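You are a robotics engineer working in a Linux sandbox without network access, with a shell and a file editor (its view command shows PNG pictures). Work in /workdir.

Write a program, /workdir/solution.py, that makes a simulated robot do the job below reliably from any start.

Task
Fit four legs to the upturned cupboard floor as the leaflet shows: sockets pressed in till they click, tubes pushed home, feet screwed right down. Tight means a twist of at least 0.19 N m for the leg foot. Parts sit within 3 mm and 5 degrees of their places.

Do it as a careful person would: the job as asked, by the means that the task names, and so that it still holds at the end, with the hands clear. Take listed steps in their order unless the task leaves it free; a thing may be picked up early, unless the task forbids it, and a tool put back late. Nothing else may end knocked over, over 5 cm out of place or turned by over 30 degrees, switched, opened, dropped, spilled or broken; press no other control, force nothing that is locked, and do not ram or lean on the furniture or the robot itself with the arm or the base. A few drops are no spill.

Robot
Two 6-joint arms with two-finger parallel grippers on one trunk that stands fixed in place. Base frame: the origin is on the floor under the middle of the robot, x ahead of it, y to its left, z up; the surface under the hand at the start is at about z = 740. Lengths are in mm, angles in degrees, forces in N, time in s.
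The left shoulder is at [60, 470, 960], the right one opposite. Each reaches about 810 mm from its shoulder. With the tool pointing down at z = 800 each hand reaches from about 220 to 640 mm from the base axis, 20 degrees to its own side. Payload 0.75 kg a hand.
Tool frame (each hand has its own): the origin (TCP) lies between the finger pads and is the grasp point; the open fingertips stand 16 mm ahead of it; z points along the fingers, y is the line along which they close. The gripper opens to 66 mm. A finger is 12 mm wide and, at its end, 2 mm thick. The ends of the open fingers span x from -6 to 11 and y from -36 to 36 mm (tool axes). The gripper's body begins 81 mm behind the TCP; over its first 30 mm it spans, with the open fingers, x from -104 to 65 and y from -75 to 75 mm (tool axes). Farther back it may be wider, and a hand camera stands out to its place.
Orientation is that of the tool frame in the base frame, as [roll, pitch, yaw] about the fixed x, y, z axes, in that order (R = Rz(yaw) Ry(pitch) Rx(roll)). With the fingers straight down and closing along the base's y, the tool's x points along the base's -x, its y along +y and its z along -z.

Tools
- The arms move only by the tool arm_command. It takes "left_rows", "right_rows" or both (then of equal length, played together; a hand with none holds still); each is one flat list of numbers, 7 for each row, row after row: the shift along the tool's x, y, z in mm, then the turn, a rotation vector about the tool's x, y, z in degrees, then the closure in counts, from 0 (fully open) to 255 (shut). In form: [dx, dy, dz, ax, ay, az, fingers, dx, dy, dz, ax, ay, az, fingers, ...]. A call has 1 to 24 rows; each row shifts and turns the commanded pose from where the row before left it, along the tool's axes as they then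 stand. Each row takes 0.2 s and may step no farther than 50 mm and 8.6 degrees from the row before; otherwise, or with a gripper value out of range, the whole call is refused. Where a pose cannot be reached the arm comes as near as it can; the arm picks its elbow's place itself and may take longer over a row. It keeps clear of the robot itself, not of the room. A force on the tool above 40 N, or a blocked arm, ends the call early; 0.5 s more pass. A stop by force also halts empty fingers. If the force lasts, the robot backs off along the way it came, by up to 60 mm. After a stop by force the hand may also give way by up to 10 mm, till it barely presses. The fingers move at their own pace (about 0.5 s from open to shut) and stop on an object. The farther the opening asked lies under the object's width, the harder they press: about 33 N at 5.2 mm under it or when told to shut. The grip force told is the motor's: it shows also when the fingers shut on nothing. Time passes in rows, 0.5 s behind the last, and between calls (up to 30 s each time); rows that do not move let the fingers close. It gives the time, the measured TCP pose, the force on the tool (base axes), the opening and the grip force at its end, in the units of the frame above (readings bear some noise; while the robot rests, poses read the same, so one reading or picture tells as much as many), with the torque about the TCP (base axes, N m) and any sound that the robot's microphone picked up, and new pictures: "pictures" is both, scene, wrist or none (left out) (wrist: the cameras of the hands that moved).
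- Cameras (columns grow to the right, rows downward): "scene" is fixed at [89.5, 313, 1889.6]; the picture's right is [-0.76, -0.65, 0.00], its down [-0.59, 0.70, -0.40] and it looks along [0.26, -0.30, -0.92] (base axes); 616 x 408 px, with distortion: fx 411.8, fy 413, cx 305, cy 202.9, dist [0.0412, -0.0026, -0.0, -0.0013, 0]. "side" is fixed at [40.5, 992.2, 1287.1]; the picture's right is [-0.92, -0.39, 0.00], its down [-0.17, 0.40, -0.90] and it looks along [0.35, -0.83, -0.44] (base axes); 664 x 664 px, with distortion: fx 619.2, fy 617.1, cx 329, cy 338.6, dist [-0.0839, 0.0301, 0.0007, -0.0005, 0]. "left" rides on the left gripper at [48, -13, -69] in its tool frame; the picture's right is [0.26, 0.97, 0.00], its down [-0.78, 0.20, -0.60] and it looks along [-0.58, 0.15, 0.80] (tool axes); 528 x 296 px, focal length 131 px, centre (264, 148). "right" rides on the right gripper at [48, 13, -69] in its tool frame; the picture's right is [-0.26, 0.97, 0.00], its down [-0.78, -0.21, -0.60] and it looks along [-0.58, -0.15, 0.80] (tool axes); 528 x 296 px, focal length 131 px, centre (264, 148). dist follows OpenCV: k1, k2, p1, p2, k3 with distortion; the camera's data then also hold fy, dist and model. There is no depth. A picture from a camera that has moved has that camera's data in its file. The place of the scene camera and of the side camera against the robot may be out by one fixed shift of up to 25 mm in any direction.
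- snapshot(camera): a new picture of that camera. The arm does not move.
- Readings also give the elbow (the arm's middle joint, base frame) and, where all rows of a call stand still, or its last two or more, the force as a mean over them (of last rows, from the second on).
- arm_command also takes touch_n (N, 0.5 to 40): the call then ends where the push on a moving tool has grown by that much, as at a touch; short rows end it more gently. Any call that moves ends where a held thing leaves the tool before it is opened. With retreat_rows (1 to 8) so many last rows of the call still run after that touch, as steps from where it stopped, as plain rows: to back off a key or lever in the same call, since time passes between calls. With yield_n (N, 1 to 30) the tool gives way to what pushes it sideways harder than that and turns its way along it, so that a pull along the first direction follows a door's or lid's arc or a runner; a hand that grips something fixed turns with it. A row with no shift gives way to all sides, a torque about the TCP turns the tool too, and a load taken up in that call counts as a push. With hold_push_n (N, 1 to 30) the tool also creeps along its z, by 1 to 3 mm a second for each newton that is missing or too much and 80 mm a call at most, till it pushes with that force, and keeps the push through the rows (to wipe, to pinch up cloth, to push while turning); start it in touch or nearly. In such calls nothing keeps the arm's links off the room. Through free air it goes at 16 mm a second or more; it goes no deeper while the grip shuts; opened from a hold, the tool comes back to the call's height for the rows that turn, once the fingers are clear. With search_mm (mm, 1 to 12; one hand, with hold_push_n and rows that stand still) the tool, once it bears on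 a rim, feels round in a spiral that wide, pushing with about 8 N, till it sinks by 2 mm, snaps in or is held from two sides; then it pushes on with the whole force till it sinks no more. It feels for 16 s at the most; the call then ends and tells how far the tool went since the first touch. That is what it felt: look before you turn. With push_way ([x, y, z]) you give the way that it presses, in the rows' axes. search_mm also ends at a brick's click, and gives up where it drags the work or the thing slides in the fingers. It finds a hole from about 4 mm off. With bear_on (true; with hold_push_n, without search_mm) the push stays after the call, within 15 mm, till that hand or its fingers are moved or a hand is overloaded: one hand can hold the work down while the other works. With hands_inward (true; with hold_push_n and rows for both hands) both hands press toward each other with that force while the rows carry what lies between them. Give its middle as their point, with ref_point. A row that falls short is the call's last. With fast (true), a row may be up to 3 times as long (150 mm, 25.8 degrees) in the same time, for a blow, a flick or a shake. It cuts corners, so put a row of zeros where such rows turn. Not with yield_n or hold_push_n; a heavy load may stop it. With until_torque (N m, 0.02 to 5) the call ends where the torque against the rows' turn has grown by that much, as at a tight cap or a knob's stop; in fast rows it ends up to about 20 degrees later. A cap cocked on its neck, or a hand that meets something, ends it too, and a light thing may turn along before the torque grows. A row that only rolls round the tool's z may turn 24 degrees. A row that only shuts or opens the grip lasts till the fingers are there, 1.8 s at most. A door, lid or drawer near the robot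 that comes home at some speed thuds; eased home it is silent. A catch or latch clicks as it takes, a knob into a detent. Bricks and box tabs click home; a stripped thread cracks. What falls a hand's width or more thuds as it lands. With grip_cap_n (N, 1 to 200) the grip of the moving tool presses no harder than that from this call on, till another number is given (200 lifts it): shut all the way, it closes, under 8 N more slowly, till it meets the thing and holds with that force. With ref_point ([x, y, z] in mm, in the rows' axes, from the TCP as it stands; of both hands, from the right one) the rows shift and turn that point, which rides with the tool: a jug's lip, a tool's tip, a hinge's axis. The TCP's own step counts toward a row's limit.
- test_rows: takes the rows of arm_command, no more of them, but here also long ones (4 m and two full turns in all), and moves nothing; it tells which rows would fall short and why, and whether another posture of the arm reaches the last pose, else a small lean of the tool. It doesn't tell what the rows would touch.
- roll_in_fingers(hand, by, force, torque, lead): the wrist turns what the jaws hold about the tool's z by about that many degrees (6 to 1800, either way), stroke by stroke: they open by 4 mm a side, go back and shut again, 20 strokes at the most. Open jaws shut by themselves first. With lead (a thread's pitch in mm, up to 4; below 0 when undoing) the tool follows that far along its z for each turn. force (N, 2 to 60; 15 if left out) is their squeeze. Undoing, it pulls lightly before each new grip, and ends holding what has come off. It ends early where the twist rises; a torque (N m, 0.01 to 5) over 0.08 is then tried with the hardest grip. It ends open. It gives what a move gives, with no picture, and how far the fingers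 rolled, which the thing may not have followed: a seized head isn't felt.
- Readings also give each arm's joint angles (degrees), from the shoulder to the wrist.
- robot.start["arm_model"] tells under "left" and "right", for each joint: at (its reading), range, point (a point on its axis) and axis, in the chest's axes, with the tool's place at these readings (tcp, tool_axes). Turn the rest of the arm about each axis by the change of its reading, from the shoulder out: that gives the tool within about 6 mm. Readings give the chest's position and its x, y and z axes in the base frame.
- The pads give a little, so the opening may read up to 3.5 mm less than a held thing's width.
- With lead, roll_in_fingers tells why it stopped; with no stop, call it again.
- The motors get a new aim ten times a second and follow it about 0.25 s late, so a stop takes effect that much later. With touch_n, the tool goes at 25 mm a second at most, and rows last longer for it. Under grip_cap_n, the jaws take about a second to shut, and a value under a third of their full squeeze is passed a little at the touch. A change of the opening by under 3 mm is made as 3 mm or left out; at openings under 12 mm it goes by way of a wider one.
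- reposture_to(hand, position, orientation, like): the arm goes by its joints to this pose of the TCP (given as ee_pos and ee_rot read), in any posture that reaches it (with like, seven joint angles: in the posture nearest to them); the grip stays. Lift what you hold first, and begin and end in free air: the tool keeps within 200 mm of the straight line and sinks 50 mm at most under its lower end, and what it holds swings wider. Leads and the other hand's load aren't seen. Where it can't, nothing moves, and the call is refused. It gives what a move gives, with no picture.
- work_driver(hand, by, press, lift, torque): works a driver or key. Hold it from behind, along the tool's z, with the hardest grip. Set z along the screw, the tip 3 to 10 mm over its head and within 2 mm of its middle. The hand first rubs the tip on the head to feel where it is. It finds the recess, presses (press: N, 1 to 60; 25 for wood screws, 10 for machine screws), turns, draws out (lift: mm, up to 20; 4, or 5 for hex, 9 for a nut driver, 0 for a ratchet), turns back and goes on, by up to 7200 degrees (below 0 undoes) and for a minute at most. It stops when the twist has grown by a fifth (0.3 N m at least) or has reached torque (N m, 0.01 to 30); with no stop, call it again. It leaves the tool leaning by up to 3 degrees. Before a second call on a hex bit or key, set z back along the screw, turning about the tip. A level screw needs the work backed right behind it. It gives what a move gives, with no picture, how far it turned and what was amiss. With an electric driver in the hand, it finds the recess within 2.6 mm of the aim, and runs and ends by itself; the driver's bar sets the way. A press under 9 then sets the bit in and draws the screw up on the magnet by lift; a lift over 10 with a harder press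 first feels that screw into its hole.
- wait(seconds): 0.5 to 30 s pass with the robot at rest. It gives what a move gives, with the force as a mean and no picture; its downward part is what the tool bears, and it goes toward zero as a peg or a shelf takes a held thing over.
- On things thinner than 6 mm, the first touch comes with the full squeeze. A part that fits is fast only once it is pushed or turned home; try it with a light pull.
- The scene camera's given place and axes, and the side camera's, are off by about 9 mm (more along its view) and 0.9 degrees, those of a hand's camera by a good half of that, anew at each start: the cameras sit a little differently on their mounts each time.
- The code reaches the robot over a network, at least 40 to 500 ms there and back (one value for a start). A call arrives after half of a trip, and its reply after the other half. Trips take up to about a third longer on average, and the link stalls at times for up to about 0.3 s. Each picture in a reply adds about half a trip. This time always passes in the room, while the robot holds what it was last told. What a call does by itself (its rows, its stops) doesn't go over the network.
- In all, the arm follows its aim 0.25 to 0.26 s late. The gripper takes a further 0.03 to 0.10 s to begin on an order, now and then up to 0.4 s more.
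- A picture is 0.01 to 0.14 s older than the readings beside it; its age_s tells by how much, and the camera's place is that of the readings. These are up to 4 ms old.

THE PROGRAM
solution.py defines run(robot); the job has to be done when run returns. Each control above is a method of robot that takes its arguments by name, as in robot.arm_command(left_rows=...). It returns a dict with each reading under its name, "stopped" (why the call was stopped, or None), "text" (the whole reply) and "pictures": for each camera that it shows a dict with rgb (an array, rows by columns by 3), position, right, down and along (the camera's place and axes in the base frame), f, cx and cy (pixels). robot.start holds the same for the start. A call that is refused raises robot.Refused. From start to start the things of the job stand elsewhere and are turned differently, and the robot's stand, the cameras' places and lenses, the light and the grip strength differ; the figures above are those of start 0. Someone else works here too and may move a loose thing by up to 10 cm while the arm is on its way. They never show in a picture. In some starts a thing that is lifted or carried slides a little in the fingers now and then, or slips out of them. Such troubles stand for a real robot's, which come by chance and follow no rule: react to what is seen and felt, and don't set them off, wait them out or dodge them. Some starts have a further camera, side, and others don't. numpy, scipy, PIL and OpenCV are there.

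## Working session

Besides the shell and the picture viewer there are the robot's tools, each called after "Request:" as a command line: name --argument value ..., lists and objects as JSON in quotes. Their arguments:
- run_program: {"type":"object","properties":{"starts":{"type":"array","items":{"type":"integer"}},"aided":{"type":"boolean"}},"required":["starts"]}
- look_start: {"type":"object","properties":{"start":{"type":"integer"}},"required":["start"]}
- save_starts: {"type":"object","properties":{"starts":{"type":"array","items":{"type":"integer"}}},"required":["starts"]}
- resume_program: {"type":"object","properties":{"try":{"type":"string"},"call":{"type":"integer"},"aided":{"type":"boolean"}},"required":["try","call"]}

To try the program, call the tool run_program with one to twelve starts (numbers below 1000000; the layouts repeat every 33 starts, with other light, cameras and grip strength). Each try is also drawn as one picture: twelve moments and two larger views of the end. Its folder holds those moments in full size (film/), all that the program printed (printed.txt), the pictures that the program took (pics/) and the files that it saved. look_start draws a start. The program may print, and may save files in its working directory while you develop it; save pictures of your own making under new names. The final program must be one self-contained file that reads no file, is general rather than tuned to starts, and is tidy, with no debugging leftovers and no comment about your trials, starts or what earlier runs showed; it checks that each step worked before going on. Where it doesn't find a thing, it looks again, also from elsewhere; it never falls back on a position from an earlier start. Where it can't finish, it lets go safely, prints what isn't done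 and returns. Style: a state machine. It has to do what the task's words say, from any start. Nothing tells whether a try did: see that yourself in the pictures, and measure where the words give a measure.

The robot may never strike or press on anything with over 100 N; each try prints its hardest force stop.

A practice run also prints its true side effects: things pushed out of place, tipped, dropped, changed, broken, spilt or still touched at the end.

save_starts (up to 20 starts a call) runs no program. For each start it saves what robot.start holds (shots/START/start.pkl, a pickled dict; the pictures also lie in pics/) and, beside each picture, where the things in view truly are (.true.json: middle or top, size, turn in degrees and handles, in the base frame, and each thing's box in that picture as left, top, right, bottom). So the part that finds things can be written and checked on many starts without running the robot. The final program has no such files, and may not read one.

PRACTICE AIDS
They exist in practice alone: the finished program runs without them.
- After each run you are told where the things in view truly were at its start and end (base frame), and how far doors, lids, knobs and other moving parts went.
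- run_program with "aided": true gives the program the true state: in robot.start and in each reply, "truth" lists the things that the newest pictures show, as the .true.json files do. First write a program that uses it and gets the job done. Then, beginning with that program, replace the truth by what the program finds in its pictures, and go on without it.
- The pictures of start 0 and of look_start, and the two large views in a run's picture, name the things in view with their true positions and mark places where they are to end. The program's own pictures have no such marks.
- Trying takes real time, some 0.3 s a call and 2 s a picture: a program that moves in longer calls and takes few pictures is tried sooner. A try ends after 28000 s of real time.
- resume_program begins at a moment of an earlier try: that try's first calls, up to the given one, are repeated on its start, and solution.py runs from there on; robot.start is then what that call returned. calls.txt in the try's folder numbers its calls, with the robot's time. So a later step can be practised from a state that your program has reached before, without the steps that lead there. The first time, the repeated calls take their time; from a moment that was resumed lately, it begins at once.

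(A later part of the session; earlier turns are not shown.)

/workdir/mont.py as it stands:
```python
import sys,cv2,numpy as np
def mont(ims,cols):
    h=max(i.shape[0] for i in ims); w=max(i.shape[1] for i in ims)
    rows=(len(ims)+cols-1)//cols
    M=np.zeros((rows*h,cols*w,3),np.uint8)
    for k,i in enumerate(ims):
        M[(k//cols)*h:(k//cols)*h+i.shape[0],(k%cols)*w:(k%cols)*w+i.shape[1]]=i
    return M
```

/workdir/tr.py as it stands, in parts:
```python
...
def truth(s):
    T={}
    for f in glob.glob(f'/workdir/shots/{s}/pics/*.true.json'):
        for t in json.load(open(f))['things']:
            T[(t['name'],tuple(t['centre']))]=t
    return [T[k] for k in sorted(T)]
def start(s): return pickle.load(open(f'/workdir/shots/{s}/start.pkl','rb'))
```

```bash
cd /workdir && ls && ls runs && cat ex_core.py
```

```text
an1.py
an2.py
an3.py
cal0.pkl
ex_core.py
geo.py
kin.py
lay.py
leaf.py
mont.py
pics
runs
shots
show.py
solution.py
start0
tr.py
v
003_start0
004_start0
005_start0
006_start0
007_start0
008_start0
009_start0
010_start0
011_start0
012_start0
013_start0
014_start0
015_start0
016_start0
017_start0
018_start0
019_start0
020_start0
021_start0
022_start0
import numpy as np, pickle, time, os
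from scipy.spatial.transform import Rotation as Ro
np.set_printoptions(precision=2,suppress=True,linewidth=200,sign=' ',floatmode='fixed')
def rot(rpy): return Ro.from_euler('xyz',rpy,degrees=True).as_matrix()
def rv(w): return Ro.from_rotvec(w,degrees=True).as_matrix()
def lg(R): return Ro.from_matrix(R).as_rotvec(degrees=True)
def Rz(a): c,s=np.cos(np.radians(a)),np.sin(np.radians(a)); return np.array([[c,-s,0],[s,c,0],[0,0,1.]])
def Ry(a): c,s=np.cos(np.radians(a)),np.sin(np.radians(a)); return np.array([[c,0,s],[0,1.,0],[-s,0,c]])
def down(az=0,lean=0): return Rz(az)@Ry(180-lean)
L1,L2,L3,OFF=305.85,300.0,199.72,11.27
def fk(S,q,full=False):
    A=Rz(q[0]); e=S+A@Ry(q[1]+OFF)[:,2]*L1; B=A@Ry(q[1]+q[2]); w=e+B[:,2]*L2; C=B@Rz(q[3]); R=C@Ry(q[4])@Rz(q[5]); p=w+R[:,2]*L3
    if full: return p,R,np.array([S,S,e,w,w,w]),np.array([[0,0,1],A[:,1],A[:,1],B[:,2],C[:,1],R[:,2]])
    return p,R
def ik(S,p,R):
    w=p-R[:,2]*L3-S; a=np.degrees(np.arctan2(w[1],w[0])); d=np.linalg.norm(w)
    b=np.degrees(np.arccos(np.clip((d*d-L1*L1-L2*L2)/(2*L1*L2),-1,1)))
    u=np.degrees(np.arctan2(np.hypot(*w[:2]),w[2])-np.arctan2(L2*np.sin(np.radians(b)),L1+L2*np.cos(np.radians(b))))
    M=(Rz(a)@Ry(u+b)).T@R
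    k=1 if M[0,2]>=0 else -1
    return np.array([a,u-OFF,b+OFF,*np.degrees([np.arctan2(k*M[1,2],k*M[0,2]),k*np.arccos(M[2,2]),np.arctan2(k*M[2,1],-k*M[2,0])])])
def torques(S,q,F,M):
    p,R,P,A=fk(S,q,1); t=np.array([A[i]@(np.cross(P[3]-P[i],F)/1000+M) for i in range(6)]); return t
LOG=[]
class Arm:
    def __init__(s,robot,h):
        s.robot=robot; s.h=h; s.S=np.array([60,470 if h=='left' else -470,960.]); s.read(robot.start); s.cmd=(s.p,s.R); s.g=0; s.dir=np.zeros(6)
        s.dq=np.array([-.5,-.13,.63,1.77,-1.02,.23]) if h=='left' else np.array([-.59,0,.19,1.48,1.66,-2.92]); s.sh=np.array([0,-.8,0]) if h=='left' else np.array([6.4,-1,0])
    def read(s,r):
        s.r=r; h=s.h; s.p=np.array(r[h+'_ee_pos']); s.R=rot(r[h+'_ee_rot']); s.q=ik(s.S,s.p,s.R); s.F=np.array(r.get(h+'_mean force',r[h+'_wrist_force'])); s.M=np.array(r[h+'_moment'])
    def true(s): return fk(s.S+s.sh,s.q+s.dq)
    def tik(s,p,R): return ik(s.S+s.sh,np.array(p,float),R)-s.dq
    def note(s,r,tag):
        s.read(r); LOG.append((s.h,tag,s.cmd[0].copy(),s.cmd[1].copy(),r)); p,R=s.true()
        print(len(LOG),s.h[0],tag,'t%.0f'%r['time'],'P %.1f %.1f %.1f z %.1f %.1f F %.1f %.1f %.1f M %.2f %.2f %.2f'%(*p,*np.degrees(R[:2,2]),*s.F,*s.M),'q6 %.1f e6 %.1f'%(s.q[5],ik(s.S,*s.cmd)[5]-s.q[5]),'gap',r[s.h+'_finger_gap'],(r['stopped'] or '')[:400],
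              [l for l in r['text'].split('\n') if not l.startswith(('left_','right_','chest','time','left joints','right joints','truth','stop'))] or '')
        if r['stopped']: s.anchor()
        T=r.get('truth',[]); T=T if isinstance(T,list) else T['things']
        if r.get('pictures'): print('     ',' | '.join('%s %d,%d,%d y%d t%d %d-%d'%(t['name'].split()[-1][:4],*t['centre'],t['yaw'],t['tilt'],*t['foot_top_z']) for t in T if np.linalg.norm((np.array(t['centre'])-p)[:2])<50 or 'panel' in t['name']))
        return r
    def rows(s,poses,tag='',still=1,**kw):
        rows=[]
        for p,R in poses:
            s.dir=np.clip(s.dir+(ik(s.S,p,R)-ik(s.S,*s.cmd))/DB,-1,1); p0,R0=s.cmd; rows.append([*(R0.T@(p-p0)),*lg(R0.T@R),s.g]); s.cmd=(p,R)
        rows+=[[0]*6+[s.g]]*still
        while len(rows)>24:
            s.robot.arm_command(**{s.h+'_rows':[float(x) for x in np.ravel(rows[:24])]}); rows=rows[24:]; LOG.append(None)
        return s.note(s.robot.arm_command(**{s.h+'_rows':[float(x) for x in np.ravel(rows)]},**kw),tag)
    def goq(s,q,tag='',step=35,**kw):
        q0=ik(s.S,*s.cmd); n=1
        while True:
            P=[fk(s.S,q0+(q-q0)*i/n) for i in range(n+1)]
            if all(np.linalg.norm(a[0]-b[0])<step and np.linalg.norm(lg(a[1].T@b[1]))<8.4 for a,b in zip(P,P[1:])): break
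            n+=1
        return s.rows(P[1:],tag,**kw)
    def go(s,p,R,tag='',**kw): return s.goq(s.tik(p,R),tag,**kw)
    def line(s,d,tag='',step=20,**kw):
        p,R=s.cmd; d=np.array(d,float); n=int(np.ceil(np.linalg.norm(d)/step)) or 1
        return s.rows([(p+d*(i+1)/n,R) for i in range(n)],tag,**kw)
    def grip(s,g,tag='grip',**kw):
        s.g=g; return s.rows([],tag,still=2,**kw)
    def repost(s,p,R):
        s.cmd=fk(s.S,s.tik(p,R))
        return s.note(s.robot.reposture_to(hand=s.h,position=[float(x) for x in s.cmd[0]],orientation=[float(x) for x in Ro.from_matrix(s.cmd[1]).as_euler('xyz',degrees=True)]),'repost')
    def exact(s,p,R,n=2,**kw):
        qt=s.tik(p,R); up=s.tik(np.array(p)+[0,0,15],R)-qt+np.array([1.,0,0,1,0,1]); qc=qt.copy()
        for i in range(n+1):
            s.goq(qc+up,'up',still=0) if i==0 else None
            s.rows([fk(s.S,qc+up*k) for k in (.5,1,1,.6,.3,.1,0)],'exact',**(kw if i==n else {})); qc=qc+qt-s.q
    def anchor(s): s.cmd=(s.p,s.R); s.dir=np.zeros(6)
    def fine(s,p,R,n=4,tag='fine',**kw):
        qt=s.tik(p,R)
        for i in range(n):
            e=qt-s.q; pt,Rt=s.true()
            if np.linalg.norm(pt-p)<.6 and np.linalg.norm(lg(Rt.T@R))<.5: break
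            act=abs(e)>np.array([.04,.05,.06,.15,.1,.3]); sg=np.sign(e)
            s.goq(ik(s.S,*s.cmd)+act*(e+(sg-s.dir)*DB),tag,step=12,still=1)
        if kw: s.rows([],tag,**kw)
    def appr(s,p,R,n=4,tol=.7,**kw):
        p=np.array(p,float); qt=s.tik(p,R); up=s.tik(p+[0,0,10],R)-qt; up=np.where(up<0,-1,1)*np.maximum(abs(up),np.array([.6,1.8,1.4,.6,.9,.8]))
        qc=ik(s.S,*s.cmd)+qt-s.q
        s.goq(qc+up,'pre',still=0)
        for i in range(n):
            s.rows([fk(s.S,qc+up*k) for k in ((.6,1,1) if i else ())+(.7,.45,.25,.1,0)],'appr')
            pt,Rt=s.true()
            if np.linalg.norm((pt-p)[:2])<tol and abs(pt[2]-p[2])<2 and np.linalg.norm(lg(Rt.T@R))<.6: break
            qc=qc+qt-s.q
        if kw: s.rows([],'look',**kw)
    def sink(s,d,tag='sink',step=2,**kw):
        p,R=s.true(); q0=ik(s.S,*s.cmd); n=int(np.ceil(abs(d)/step)); qa=s.tik(p,R)
        return s.rows([fk(s.S,q0+s.tik(p-[0,0,d*(i+1)/n],R)-qa) for i in range(n)],tag,**kw)
    def roll(s,d,step=20,**kw):
        q=ik(s.S,*s.cmd); n=int(np.ceil(abs(d)/step))
        return s.rows([fk(s.S,q+[0,0,0,0,0,d*(i+1)/n]) for i in range(n)],'roll%d'%d,still=1,**kw)
    def press(s,f,tag='press',n=4,**kw):
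        p,R,P,A=fk(s.S,s.q,1); t=np.array([A[i]@np.cross(p-P[i],[0,0,-f])/1000 for i in range(6)]); q0=ik(s.S,*s.cmd); d=t/np.array([6,6,6,2,2,1])
        return s.rows([fk(s.S,q0+d*(i+1)/n) for i in range(n)],tag,still=2,**kw)
    def load(s,F,tag='load',n=4,**kw):
        p,R,P,A=fk(s.S,s.q,1); t=np.array([A[i]@np.cross(p-P[i],F)/1000 for i in range(6)]); q0=ik(s.S,*s.cmd); d=t/np.array([6,6,6,2,2,1])
        return s.rows([fk(s.S,q0+d*(i+1)/n) for i in range(n)],tag,still=2,**kw)
DB=np.array([.15,.4,.35,.12,.2,.25])
def save(robot): pickle.dump((robot.start,LOG),open('log.pkl','wb'))
def things(r,name):
    T=r['truth']; T=T if isinstance(T,list) else T['things']
    return [t for t in T if name in t['name']]
def near(r,name,p): return min(things(r,name),key=lambda t:np.linalg.norm((np.array(t['centre'])-p)[:2]))
```

```bash
cd /workdir && cat an1.py && cat an3.py && cat geo.py tr.py show.py
```

```text
import numpy as np, cv2, pickle
from scipy.spatial.transform import Rotation as Ro
from scipy.optimize import least_squares
from scipy.ndimage import map_coordinates
from geo import camR
np.set_printoptions(precision=2,suppress=True,linewidth=200)
def pr(R,t,f,X):
    c=(X-t)@R; z=np.maximum(c[...,2:],1.); return c[...,:2]/z*f+[263.5,147.5],c[...,2]
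def panel_edges(c,cam):
    # returns points, tangents, inward, kind
    x0,x1,y0,y1=c[0]-130,c[0]+130,c[1]-189,c[1]+211; yl=y0-22
    E=[]
    def seg(a,b,inw,kind,n):
        a,b=np.array(a,float),np.array(b,float)
        for s in (np.arange(n)+.5)/n: E.append((a+(b-a)*s,(b-a)/np.linalg.norm(b-a),np.array(inw,float),kind))
    z=740 if cam[0]<x0 else 758; seg((x0,y0+10,z),(x0,y1-4,z),(1,0,0),0,50)
    z=740 if cam[0]>x1 else 758; seg((x1,y0+10,z),(x1,y1-4,z),(-1,0,0),0,50)
    z=740 if cam[1]>y1 else 758; seg((x0+4,y1,z),(x1-4,y1,z),(0,-1,0),0,36)
    z=758 if cam[1]>y0 else 776; seg((x0+10,y0,z),(x1-10,y0,z),(0,-1,0),1,36)
    z=740 if cam[1]<yl else 776; seg((x0+10,yl,z),(x1-10,yl,z),(0,1,0),1,36)
    for sx in(-1,1):
        for sy in(-1,1):
            for a in np.arange(16)*np.pi/8:
                u=np.array([np.cos(a),np.sin(a),0]); E.append((np.array([c[0]+85*sx,c[1]+11+145*sy,758])+7*u,np.array([-u[1],u[0],0]),-u,2))
    return [np.array(v) for v in zip(*E)]
def chans(rgb):
    a=cv2.GaussianBlur(rgb.astype(np.float32),(0,0),0.7)
    lum=a.mean(2); ref=np.percentile(lum,85)
    return [(a[...,1]-a[...,2])/ref*4,-(a[...,0])/ref,-lum/ref],lum/ref,a
def fit(p,c,draw=None,R=None,t=None):
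    f=p['f']; ch,lum,a=chans(p['rgb'])
    finger=((lum<0.42)&(a[...,2]<a[...,0]*1.25+4)).astype(np.uint8)
    finger=cv2.morphologyEx(finger,cv2.MORPH_OPEN,np.ones((3,3)))
    n,lab,stt,_=cv2.connectedComponentsWithStats(finger); big=stt[:,4]>400; big[0]=0
    bad=cv2.dilate(big[lab].astype(np.uint8),np.ones((7,7))).astype(np.float32)
    def geom(R,t):
        X,T,I,k=panel_edges(c,t); uv,z=pr(R,t,f,X); d=pr(R,t,f,X+T*.1)[0]-uv; n=np.c_[-d[:,1],d[:,0]]; n/=np.linalg.norm(n,axis=1)[:,None]+1e-9
        n*=np.sign(((pr(R,t,f,X+I*.1)[0]-uv)*n).sum(1))[:,None]; return X,uv,n,k,z
    def samp(im,uv): return map_coordinates(im,[uv[...,1],uv[...,0]],order=1,cval=np.nan)
    if R is None:
        R0=camR(p); t0=np.array(p['position']); best=(-1e9,)
        cb=[cv2.GaussianBlur(x,(0,0),1.5) for x in ch]
        X,T,I,k=panel_edges(c,t0)
        g=np.arange(-6,6.1,1.0); W=np.stack(np.meshgrid(g,g,g[::2]),-1).reshape(-1,3)
        piv=t0+R0[:,2]*80
        for w in W:
            D=Ro.from_rotvec(w,degrees=True).as_matrix(); R=D@R0; t=piv+D@(t0-piv)
            uv,z=pr(R,t,f,X); d=pr(R,t,f,X+I*.1)[0]-uv; e=pr(R,t,f,X+T*.1)[0]-uv; n=np.c_[-e[:,1],e[:,0]]; n/=np.linalg.norm(n,axis=1)[:,None]+1e-9; n*=np.sign((d*n).sum(1))[:,None]
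            s=0; ok=(samp(bad,uv)==0)&(z>10)
            for j in range(3):
                m=ok&(k==j); s+=np.nansum(np.clip(samp(cb[j],uv[m]+2*n[m])-samp(cb[j],uv[m]-2*n[m]),-.3,.3))
            if s>best[0]: best=(s,R,t)
        _,R,t=best
    for half in [8,6,4,3,2,2]:
        X,uv,n,k,z=geom(R,t); o=np.arange(-half-1,half+1.01,.25); P=uv[:,None]+n[:,None]*o[None,:,None]
        V=np.zeros(P.shape[:2])
        for j in range(3): V[k==j]=samp(ch[j],P[k==j])
        G=np.nan_to_num(V[:,8:]-V[:,:-8],nan=-1); oo=o[4:-4]; i=np.clip(G.argmax(1),1,len(oo)-2); r=np.arange(len(i))
        g0,g1,g2=G[r,i-1],G[r,i],G[r,i+1]; off=oo[i]+.25*np.clip(.5*(g0-g2)/(g0-2*g1+g2-1e-9),-1,1)
        q=uv+n*off[:,None]; ok=(g1>0.07)&(samp(bad,q)==0)&(z>10)&(np.abs(off)<half-.3)
        def res(x):
            return ((pr(Ro.from_rotvec(x[:3]/100).as_matrix()@R,t+x[3:],f,X[ok])[0]-q[ok])*n[ok]).sum(1)
        s=least_squares(lambda x:np.r_[res(x),x*.03],np.zeros(6),loss='cauchy',f_scale=max(.4,half/6))
        R=Ro.from_rotvec(s.x[:3]/100).as_matrix()@R; t=t+s.x[3:]
    rr=s.fun[:-6]; C=np.linalg.inv(s.jac.T@s.jac)*.4**2
    if draw is not None:
        im=cv2.resize(p['rgb'][...,::-1],None,fx=2,fy=2,interpolation=cv2.INTER_CUBIC)
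        for u,o_ in zip(geom(R,t)[1],ok):
            if abs(u).max()<1e4: cv2.circle(im,(int(u[0]*2+.5),int(u[1]*2+.5)),1,(0,255,0) if o_ else (0,0,255),-1)
        draw.append(im)
    return R,t,dict(n=int((abs(rr)<1).sum()),med=np.median(abs(rr)),sd=np.sqrt(np.diag(C)),X=X[ok],q=q[ok],nn=n[ok],k=k[ok],rr=rr)
def rot(rpy): return Ro.from_euler('xyz',rpy,degrees=True).as_matrix()
if __name__=='__main__':
    s,L=pickle.load(open('runs/003_start0/log.pkl','rb')); ims=[]; out=[]
    for i,(h,tag,pc,Rc,r) in enumerate(L):
        if tag!='cal': continue
        p=r['pictures'][h]; R,t,inf=fit(p,[460,59],ims)
        Rt=rot(r[h+'_ee_rot']); pt=np.array(r[h+'_ee_pos']); R0=camR(p); D=R@R0.T
        tcp=t+D@(pt-p['position']); w=Ro.from_matrix(D).as_rotvec(degrees=True)
        print(i,h[0],np.array(r[h+'_joint angles']).round(0),'rot',w,'tool',Rt.T@w,'dtcp',tcp-pt,inf['n'],'%.2f'%inf['med'],'%.2f'%inf['sd'][3:].max())
    from mont import mont
    cv2.imwrite('v/a.png',cv2.resize(mont(ims[1::5],2),None,fx=.8,fy=.8,interpolation=cv2.INTER_AREA))
    print('cam in tool',Rt.T@(p['position']-pt),Rt.T@R0)
from an1 import *; from kin import *
s,D=pickle.load(open('cal0.pkl','rb'))
for h in D:
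    k=Kin(s['arm_model'][h]); r,p=D[h][0][:2]; Rt=rot(r[h+'_ee_rot']); tc=Rt.T@(p['position']-r[h+'_ee_pos']); Rc=Rt.T@camR(p)
    for mode in (0,1,2,3):
        def cam(x,r):
            q=np.array(r[h+'_joint angles'])[J]; p0,R0,P,A=k.fk(q,1); dq=x[:6].copy()
            g=np.array([0,0,-1.]); 
            if mode in(1,3):
                com=[P[5]*.5+p0*.5]; tq=np.array([A[i]@np.cross(com[0]-P[i],g) for i in range(6)])/300
                dq=dq+x[12:18]*tq
            if mode>=2:
                F=np.array(r[h+'_wrist_force']);M=np.array(r[h+'_moment']); tq=np.array([A[i]@(np.cross(p0-P[i],F)/1000+M) for i in range(6)]); dq=dq+x[18:24]*np.tanh(tq/np.array([.5,.5,.5,.2,.2,.05]))
            p1,R1=k.fk(q+dq); Rr=rot(r[h+'_ee_rot']); R1=R1@R0.T@Rr; p1=p1-p0+r[h+'_ee_pos']
            return R1@rv(x[6:9])@Rc,p1+R1@(tc+x[9:12])
        def res(x):
            o=[]
            for r,p,R,t,inf in D[h]:
                R1,t1=cam(x,r); o.append(((pr(R1,t1,p['f']*(1+x[24]/100),inf['X']+np.r_[x[25:27],0])[0]-inf['q'])*inf['nn']).sum(1))
            return np.concatenate(o+[x*.3])
        so=least_squares(res,np.zeros(27),loss='soft_l1',f_scale=.5); x=so.x
        print(h,mode,'cost %.0f'%so.cost,'med %.3f'%np.median(abs(so.fun)),'dq',x[:6],'cam',x[6:12],'g',x[12:18],'bl',x[18:24],x[24:])
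        E=[]
        for r,p,R,t,inf in D[h]:
            R1,t1=cam(x,r); E.append(np.r_[Ro.from_matrix(R@R1.T).as_rotvec(degrees=True),t-t1])
        print('   rms',np.std(E,0))
import numpy as np, cv2
from scipy.spatial.transform import Rotation as Ro
def camR(p):
    R=np.array([p['right'],p['down'],p['along']],float).T
    u,_,v=np.linalg.svd(R); return u@v
def K(p): return np.array([[p['f'],0,p['cx']],[0,p.get('fy',p['f']),p['cy']],[0,0,1.]])
def proj(p,X):
    Xc=(np.atleast_2d(X)-p['position'])@camR(p)
    return cv2.projectPoints(Xc.reshape(-1,1,3),np.zeros(3),np.zeros(3),K(p),np.array(p.get('dist',np.zeros(5)),float))[0].reshape(-1,2)
def ortho(p,z,x0=200,x1=850,y0=-600,y1=720,s=1.):
    xs=np.arange(x1,x0,-1/s); ys=np.arange(y1,y0,-1/s)
    Y,X=np.meshgrid(ys,xs)
    P=np.stack([X,Y,np.full_like(X,z)],-1).reshape(-1,3)
    uv=proj(p,P).reshape(X.shape+(2,)).astype(np.float32)
    return cv2.remap(p['rgb'],uv[...,0],uv[...,1],cv2.INTER_CUBIC)[...,::-1].copy()
import json,glob,pickle
def truth(s):
    T={}
    for f in glob.glob(f'/workdir/shots/{s}/pics/*.true.json'):
        for t in json.load(open(f))['things']:
            T[(t['name'],tuple(t['centre']))]=t
    return [T[k] for k in sorted(T)]
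def start(s): return pickle.load(open(f'/workdir/shots/{s}/start.pkl','rb'))
import pickle,cv2,sys,numpy as np
from mont import *
# show.py run gamma scale cols [crop x0 x1 y0 y1] -- ids
run=sys.argv[1]; gam=float(sys.argv[2]); sc=float(sys.argv[3]); cols=int(sys.argv[4]); x0,x1,y0,y1=map(int,sys.argv[5:9]); ids=list(map(int,sys.argv[9:]))
s,L=pickle.load(open(run+'/log.pkl','rb')); ims=[]
for i,l in enumerate(L):
    if l and l[0] in l[4].get('pictures',{}) and (not ids or i+1 in ids):
        im=l[4]['pictures'][l[0]]['rgb'][y0:y1,x0:x1,::-1]; im=(255*(im/255.)**gam).astype(np.uint8)
        im=cv2.resize(im,None,fx=sc,fy=sc,interpolation=cv2.INTER_CUBIC); cv2.putText(im,str(i+1),(5,25),0,0.9,(0,255,0),2); ims.append(im)
cv2.imwrite('v/a.png',mont(ims,cols))
```

View /workdir/start0/pics/000_scene.png

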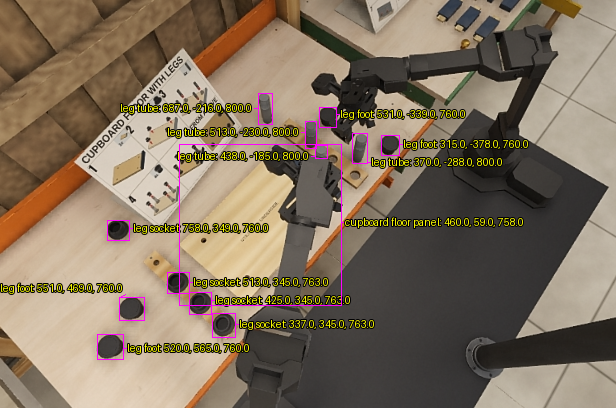

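```bash
cd /workdir && cat lay.py && python3 lay.py
```

```text
from tr import *
import numpy as np
for s in range(33):
    T=truth(s); P=[t for t in T if 'panel' in t['name']][0]; cx,cy=P['centre'][:2]
    d=[min(np.hypot(cx+sx*85-60,cy+11+sy*145-k*470) for k in(-1,1)) for sy in(1,-1) for sx in(-1,1)]
    def rel(n): return ' '.join('%d,%d%s'%(t['centre'][0]-cx,t['centre'][1]-cy,'t%d'%t['tilt'] if t['tilt']>1 else '') for t in T if n in t['name'])
    print(s,int(cx),int(cy),np.round(d).astype(int),'| S',rel('socket'),'| T',rel('tube'),'| F',rel('foot'))
0 460 59 [405 548 505 625] | S -123,286 -35,286 53,286 298,290 | T -90,-347 -22,-244 53,-289 227,-275 | F -145,-437 60,506 71,-398 91,410
1 460 59 [405 548 505 625] | S -123,286 -35,286 53,286 256,298 | T -177,-370 -35,-289 74,-338 261,-323 | F -108,408 -44,-395 -14,475 180,-391
2 460 59 [405 548 505 625] | S -92,374 -35,286 53,286 141,286 | T -169,-266 -35,-289 79,-420 247,-318 | F -133,-461 -13,-504 106,430 273,321
3 460 59 [405 548 505 625] | S -164,336t29 -35,286 53,286 194,327t29 | T -129,-244 -29,-376 46,-394 271,-289 | F -130,-478 -61,422 178,421 185,-216
4 460 59 [405 548 505 625] | S -35,286 -23,420 44,235t30 212,412 | T -169,-304 -35,-289 53,-289 168,-213 | F -128,492 -28,520 -26,-399 88,-439
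5 510 59 [445 593 538 665] | S -123,286 -35,286 53,286 201,325t29 | T -173,-314 -35,-289 130,-362 195,-377 | F -114,391 -104,-446 15,459 117,-445
6 460 59 [405 548 505 625] | S -123,286 -35,286 105,408 203,301t30 | T -123,-289 -35,-289 53,-289 137,-374 | F -136,-389 -87,395 -39,-407 -39,474
7 460 59 [405 548 505 625] | S -173,293t30 -35,286 53,286 153,381 | T -82,-358 -35,-289 127,-336 195,-357 | F -98,438 -47,-459 55,-481 69,390
8 460 -41 [475 601 432 568] | S -131,335t29 -35,286 53,286 262,334 | T -173,-152 -112,-236 60,-348 167,-389 | F -116,453 -99,-398 176,180 233,-279
9 510 9 [476 616 502 637] | S -122,347 1,336t30 97,340 211,300 | T -167,-252 -35,-289 64,-335 248,-361 | F -119,459 -112,-463 39,470 108,-436
10 460 159 [351 509 545 658] | S -123,286 -35,286 53,286 244,292 | T -170,-292 -95,-243 12,-243 186,-281 | F -141,-437 -95,433 81,-434 91,451
11 460 9 [438 573 467 595] | S -123,286 -35,286 68,370 197,291t30 | T -173,-315 -9,-337 29,-243 206,-322 | F -93,472 21,-456 107,461 116,-414
12 460 9 [438 573 467 595] | S -178,285t34 -8,342 111,332t6 205,284 | T -123,-289 -35,-289 53,-289 187,-192 | F -107,382 -94,-446 -30,490 9,-406
13 460 59 [405 548 505 625] | S -143,399 -35,286 53,286 80,408 | T -177,-287 -35,-289 53,-289 178,-167 | F -17,-464 -5,512 93,-376 305,249
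14 460 59 [405 548 505 625] | S -150,332t30 -35,286 53,286 177,340 | T -123,-289 -35,-289 105,-366 232,-265 | F -141,441 -131,-435 -36,-436 103,494
15 410 159 [307 462 518 622] | S -83,397 -35,286 97,336t29 188,206 | T -123,-289 -35,-289 53,-289 147,-244 | F -73,514 19,415 131,-479 237,-304
16 460 9 [438 573 467 595] | S -173,270t29 -35,286 53,286 172,351 | T -107,-335 -35,-289 -8,-371 50,-388 | F -66,514 -49,384 -32,-484 245,-309
17 460 59 [405 548 505 625] | S -123,286 -35,286 91,436 110,340t30 | T -47,-392 -35,-289 84,-334 249,-289 | F -135,507 2,429 80,-407 85,-515
18 410 9 [404 531 435 555] | S -123,286 -35,286 50,426 184,333t30 | T -123,-289 -35,-289 53,-289 212,-243 | F -107,442 -74,-373 139,411 223,-339
19 460 109 [376 527 545 658] | S -123,286 -35,286 53,286 203,148 | T -123,-289 -13,-389 124,-387 256,-307 | F -123,-374 -86,-497 -64,379 -51,501
20 410 59 [368 504 476 588] | S -123,286 18,394 53,286 193,292t30 | T -123,-289 -35,-289 53,-289 150,-242 | F -101,438 -44,-501 142,-376 148,390
21 460 59 [405 548 505 625] | S -121,349 -35,286 53,286 141,286 | T -169,-214 -60,-243 107,-360 194,-302 | F -91,-395 -73,518 98,-440 164,410
22 460 59 [405 548 505 625] | S -123,286 -43,331t30 53,286 163,350 | T -175,-100 -35,-289 61,-242 168,-187 | F -139,387 -72,-393 16,-423 55,379
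23 460 59 [405 548 505 625] | S -123,286 -35,286 53,286 199,296t29 | T -168,-69 -88,-343 65,-392 133,-427 | F -57,474 46,-500 112,432 275,-293
24 460 -41 [475 601 432 568] | S -123,286 -35,286 53,286 279,250 | T -173,-214 -11,-244 53,-289 165,-413 | F -73,-484 -7,425 35,-421 87,397
25 410 9 [404 531 435 555] | S -123,286 -35,286 54,386 231,323 | T -123,-289 -35,-289 53,-289 181,-113 | F -92,408 -34,-416 19,475 128,-394
26 510 159 [397 557 576 696] | S -151,330t29 -39,333t6 53,286 211,279 | T -164,-186 -35,-289 8,-338 149,-443 | F -102,-374 -64,451 -13,-471 124,386
27 460 59 [405 548 505 625] | S -123,286 -35,286 53,286 292,255 | T -166,-223 9,-449 95,-387 214,-361 | F -39,-375 69,449 189,-174 197,418
28 410 9 [404 531 435 555] | S -123,286 -35,286 53,286 209,306 | T -103,-418 -13,-368 53,-289 163,-138 | F -77,388 59,450 97,-386 201,-381
29 460 -41 [475 601 432 568] | S -129,332t30 -35,286 53,382 228,354 | T -169,-170 -35,-289 53,-289 198,-251 | F -53,-493 -53,438 131,334 244,-340
30 510 59 [445 593 538 665] | S -121,347 -35,286 89,335t6 189,329t30 | T -168,-129 -35,-289 14,-343 205,-327 | F -135,454 -67,-403 6,475 119,-420
31 460 9 [438 573 467 595] | S -123,286 -35,286 53,286 262,315 | T -166,-186 -35,-289 53,-289 100,-375 | F -135,-394 -43,428 10,-383 64,457
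32 460 59 [405 548 505 625] | S -134,330t29 -42,336t30 51,336t29 207,318 | T -175,-215 -35,-289 109,-335 177,-175 | F -130,-404 -102,516 54,-474 57,489
```

```bash
cd /workdir && python3 -c "
from tr import *
import json
for t in truth(1): print(t)
s=start(1)
print(s.keys())
print(s['text'][:3000])
for k,p in s['pictures'].items(): print(k,{a:(b if a!='rgb' else b.shape) for a,b in p.items()})
print(s['arm_model'])
"; ls runs/022_start0 runs/022_start0/*; cat mont.py
```

```text
{'name': 'cupboard floor panel', 'centre': [460.0, 59.0, 758.0], 'size': [422.0, 260.0, 36.0], 'yaw': -90.0, 'tilt': 0, 'foot_top_z': [740.0, 776.0], 'box': [144, 52, 340, 182]}
{'name': 'leaflet', 'centre': [750.0, 19.0, 873.0], 'size': [420.0, 193.0, 265.0], 'yaw': -100.0, 'tilt': 0, 'foot_top_z': [740.0, 1005.0], 'box': [127, 170, 280, 296]}
{'name': 'leg foot', 'centre': [352.0, 467.0, 760.0], 'size': [56.0, 56.0, 41.0], 'yaw': 147.0, 'tilt': 0, 'foot_top_z': [740.0, 781.0], 'box': [386, 126, 420, 149]}
{'name': 'leg foot', 'centre': [416.0, -336.0, 760.0], 'size': [56.0, 56.0, 41.0], 'yaw': 109.0, 'tilt': 0, 'foot_top_z': [740.0, 781.0], 'box': [29, 55, 85, 89]}
{'name': 'leg foot', 'centre': [446.0, 534.0, 760.0], 'size': [56.0, 56.0, 41.0], 'yaw': -31.0, 'tilt': 0, 'foot_top_z': [740.0, 781.0], 'box': [382, 157, 410, 177]}
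{'name': 'leg foot', 'centre': [640.0, -332.0, 760.0], 'size': [56.0, 56.0, 41.0], 'yaw': 1.0, 'tilt': 0, 'foot_top_z': [740.0, 781.0]}
{'name': 'leg socket', 'centre': [337.0, 345.0, 763.0], 'size': [58.0, 58.0, 41.0], 'yaw': -90.0, 'tilt': 0, 'foot_top_z': [743.0, 784.0], 'box': [352, 107, 382, 131]}
{'name': 'leg socket', 'centre': [425.0, 345.0, 763.0], 'size': [58.0, 58.0, 41.0], 'yaw': -90.0, 'tilt': 0, 'foot_top_z': [743.0, 784.0], 'box': [334, 138, 358, 158]}
{'name': 'leg socket', 'centre': [513.0, 345.0, 763.0], 'size': [58.0, 58.0, 41.0], 'yaw': -90.0, 'tilt': 0, 'foot_top_z': [743.0, 784.0]}
{'name': 'leg socket', 'centre': [716.0, 357.0, 760.0], 'size': [58.0, 58.0, 41.0], 'yaw': -82.0, 'tilt': 0, 'foot_top_z': [740.0, 781.0], 'box': [298, 201, 309, 215]}
{'name': 'leg tube', 'centre': [283.0, -311.0, 800.0], 'size': [34.0, 34.0, 120.0], 'yaw': 32.0, 'tilt': 0, 'foot_top_z': [740.0, 860.0]}
{'name': 'leg tube', 'centre': [425.0, -230.0, 800.0], 'size': [34.0, 34.0, 120.0], 'yaw': -90.0, 'tilt': 0, 'foot_top_z': [740.0, 860.0], 'box': [50, 84, 130, 112]}
{'name': 'leg tube', 'centre': [534.0, -279.0, 800.0], 'size': [34.0, 34.0, 120.0], 'yaw': -70.0, 'tilt': 0, 'foot_top_z': [740.0, 860.0], 'box': [77, 122, 122, 140]}
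{'name': 'leg tube', 'centre': [721.0, -264.0, 800.0], 'size': [34.0, 34.0, 120.0], 'yaw': 58.0, 'tilt': 0, 'foot_top_z': [740.0, 860.0], 'box': [120, 184, 139, 200]}
dict_keys(['stopped', 'text', 'time', 'left_ee_pos', 'left_ee_rot', 'left_wrist_force', 'left_moment', 'left_finger_gap', 'left_gripper_force', 'left_joint angles', 'left_elbow', 'right_ee_pos', 'right_ee_rot', 'right_wrist_force', 'right_moment', 'right_finger_gap', 'right_gripper_force', 'right_joint angles', 'right_elbow', 'chest position', 'chest axes', 'pictures', 'arm_model'])
time: 0.0
left_ee_pos: [344.6, 76.7, 996.7]
left_ee_rot: [179.0, -0.8, 179.8]
left_wrist_force: [0.3, -0.3, -0.1]
left_moment: [0.0, -0.03, 0.06]
left_finger_gap: 66.0
left_gripper_force: 0.1
left_joint angles: [54.1, 27.2, 0.0, 63.4, 0.1, 90.7, 53.8]
left_elbow: [170.8, 316.2, 1200.2]
right_ee_pos: [365.0, -203.1, 1025.8]
right_ee_rot: [-179.3, -0.9, -179.8]
right_wrist_force: [0.1, 0.4, 0.1]
right_moment: [-0.03, 0.05, 0.02]
right_finger_gap: 66.0
right_gripper_force: 0.1
right_joint angles: [41.1, 9.8, 0.0, 84.0, 0.1, 87.3, 40.9]
right_elbow: [143.2, -398.0, 1244.8]
chest position: [0.3, 0.0, 960.1]
chest axes: [[1.0, 0.0004, 0.0], [-0.0004, 1.0, 0.0], [0.0, 0.0, 1.0]]
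scene {'position': array([ 203.4,  422.8, 1824.7]), 'right': array([-0.9294, -0.3692,  0.    ]), 'down': array([-0.3401,  0.8562, -0.3889]), 'along': array([ 0.1436, -0.3615, -0.9213]), 'f': 328.6, 'cx': 305.0, 'cy': 202.9, 'fy': 329.5, 'dist': array([ 0.0412, -0.0026, -0.    , -0.0013,  0.    ]), 'model': 'radial', 'age_s': 0.115, 'rgb': (408, 616, 3)}
right {'position': array([ 317.6, -190.4, 1095.7]), 'right': array([ 0.2522,  0.9676, -0.0153]), 'down': array([ 0.7858, -0.1955,  0.5867]), 'along': array([ 0.5648, -0.16  , -0.8096]), 'f': 131.4, 'cx': 264.0, 'cy': 148.0, 'age_s': 0.093, 'rgb': (296, 528, 3)}
left {'position': array([ 297.7,   62.7, 1066.2]), 'right': array([-0.2513,  0.9677,  0.0211]), 'down': array([0.7848, 0.191 , 0.5897]), 'along': array([ 0.5665,  0.1648, -0.8074]), 'f': 131.4, 'cx': 264.0, 'cy': 148.0, 'age_s': 0.096, 'rgb': (296, 528, 3)}
side {'position': array([-336. , -454.2, 1249.6]), 'right': array([ 0.5396, -0.8419,  0.    ]), 'down': array([-0.3351, -0.2147, -0.9174]), 'along': array([ 0.7724,  0.495 , -0.398 ]), 'f': 536.6, 'cx': 329.0, 'cy': 338.6, 'fy': 534.9, 'dist': array([-0.0839,  0.0301,  0.0007, -0.0005,  0.    ]), 'model': 'radial', 'age_s': 0.113, 'rgb': (664, 664, 3)}
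{'left': {'at': [54.1, 27.22, 0.0, 63.39, 0.08, 90.72, 53.81], 'range': [[-175.0, 175.0], [-104.0, 70.0], [0.0, 0.0], [2.0, 178.0], [-175.0, 175.0], [-105.0, 126.0], [-175.0, 175.0]], 'point': [[60.0, 470.0, -48.0], [60.0, 470.0, 0.0], [60.0, 470.0, 0.0], [171.5, 316.0, 239.6], [288.8, 154.0, 237.4], [347.4, 73.0, 236.4], [345.9, 74.8, 131.6]], 'axis': [[0.0, 0.0, -1.0], [0.8101, 0.5863, 0.0], [0.0, 0.0, 0.0], [0.8101, 0.5863, 0.0], [-0.5863, 0.81, 0.0106], [0.8101, 0.5864, -0.0013], [0.0147, -0.018, 0.9997]], 'slides': [False, False, False, False, False, False, False], 'tcp': [344.5, 76.6, 36.7], 'tool_axes': [[-0.9999, 0.0042, 0.014], [0.0045, 0.9998, 0.018], [-0.0139, 0.018, -0.9997]]}, 'right': {'at': [41.13, 9.81, 0.0, 84.03, 0.11, 87.34, 40.86], 'range': [[-175.0, 175.0], [-104.0, 70.0], [0.0, 0.0], [2.0, 178.0], [-175.0, 175.0], [-105.0, 126.0], [-175.0, 175.0]], 'point': [[60.0, -470.0, -48.1], [60.0, -470.0, 0.0], [60.0, -470.0, 0.0], [142.7, -397.8, 285.5], [293.0, -266.5, 272.1], [368.1, -200.9, 265.4], [366.4, -202.1, 160.6]], 'axis': [[0.0, 0.0, 1.0], [-0.6578, 0.7532, 0.0], [0.0, 0.0, 0.0], [-0.6578, 0.7532, 0.0], [0.7515, 0.6564, -0.067], [-0.6577, 0.7533, 0.002], [-0.0168, -0.0121, -0.9998]], 'slides': [False, False, False, False, False, False, False], 'tcp': [364.9, -203.3, 65.7], 'tool_axes': [[-0.9999, -0.0039, 0.016], [-0.004, 0.9999, -0.012], [-0.016, -0.0121, -0.9998]]}}
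runs/022_start0/calls.txt
runs/022_start0/film.png
runs/022_start0/log.pkl
runs/022_start0/printed.txt
runs/022_start0/solution.py

runs/022_start0:
calls.txt
film
film.png
log.pkl
pics
printed.txt
solution.py

runs/022_start0/film:
00_331s.png
01_331s.png
02_349s.png
03_349s.png
04_367s.png
05_367s.png
06_388s.png
07_388s.png
08_409s.png
09_409s.png
10_424s.png
11_424s.png

runs/022_start0/pics:
236_left.json
236_left.png
237_left.json
237_left.png
238_left.json
238_left.png
239_left.json
239_left.png
240_left.json
240_left.png
241_left.json
241_left.png
242_left.json
242_left.png
243_left.json
243_left.png
244_left.json
244_left.png
246_left.json
246_left.png
247_left.json
247_left.png
248_left.json
248_left.png
249_left.json
249_left.png
250_left.json
250_left.png
251_left.json
251_left.png
257_left.json
257_left.png
258_left.json
258_left.png
259_left.json
259_left.png
260_left.json
260_left.png
261_left.json
261_left.png
262_left.json
262_left.png
267_left.json
267_left.png
268_left.json
268_left.png
269_left.json
269_left.png
270_left.json
270_left.png
271_left.json
271_left.png
272_left.json
272_left.png
277_left.json
277_left.png
278_left.json
278_left.png
279_left.json
279_left.png
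280_left.json
280_left.png
281_left.json
281_left.png
282_left.json
282_left.png
import sys,cv2,numpy as np
def mont(ims,cols):
    h=max(i.shape[0] for i in ims); w=max(i.shape[1] for i in ims)
    rows=(len(ims)+cols-1)//cols
    M=np.zeros((rows*h,cols*w,3),np.uint8)
    for k,i in enumerate(ims):
        M[(k//cols)*h:(k//cols)*h+i.shape[0],(k%cols)*w:(k%cols)*w+i.shape[1]]=i
    return M
```

```bash
cd /workdir && python3 -c "
from tr import *
from mont import mont
import cv2,numpy as np
ims=[]
for s in range(0,24):
    p=start(s)['pictures']['left' if s%2 else 'right']; im=p['rgb'][...,::-1].copy(); cv2.putText(im,str(s),(5,25),0,0.9,(0,255,0),2); ims.append(cv2.resize(im,None,fx=.75,fy=.75,interpolation=cv2.INTER_AREA))
cv2.imwrite('v/a.png',mont(ims,4))
for s in range(33):
    T=truth(s); P=[t for t in T if 'panel' in t['name']][0]; L=[t for t in T if 'leaflet' in t['name']][0]
    print(s,[int(a-b) for a,b in zip(L['centre'][:2],P['centre'])],L['yaw'],end=' | ')
print(set(t['name'] for s in range(33) for t in truth(s)))
"
```

```text
Traceback (most recent call last):
  File "<string>", line 10, in <module>
    T=truth(s); P=[t for t in T if 'panel' in t['name']][0]; L=[t for t in T if 'leaflet' in t['name']][0]
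                                                               ~~~~~~~~~~~~~~~~~~~~~~~~~~~~~~~~~~~~~~~~^^^
IndexError: list index out of range
```

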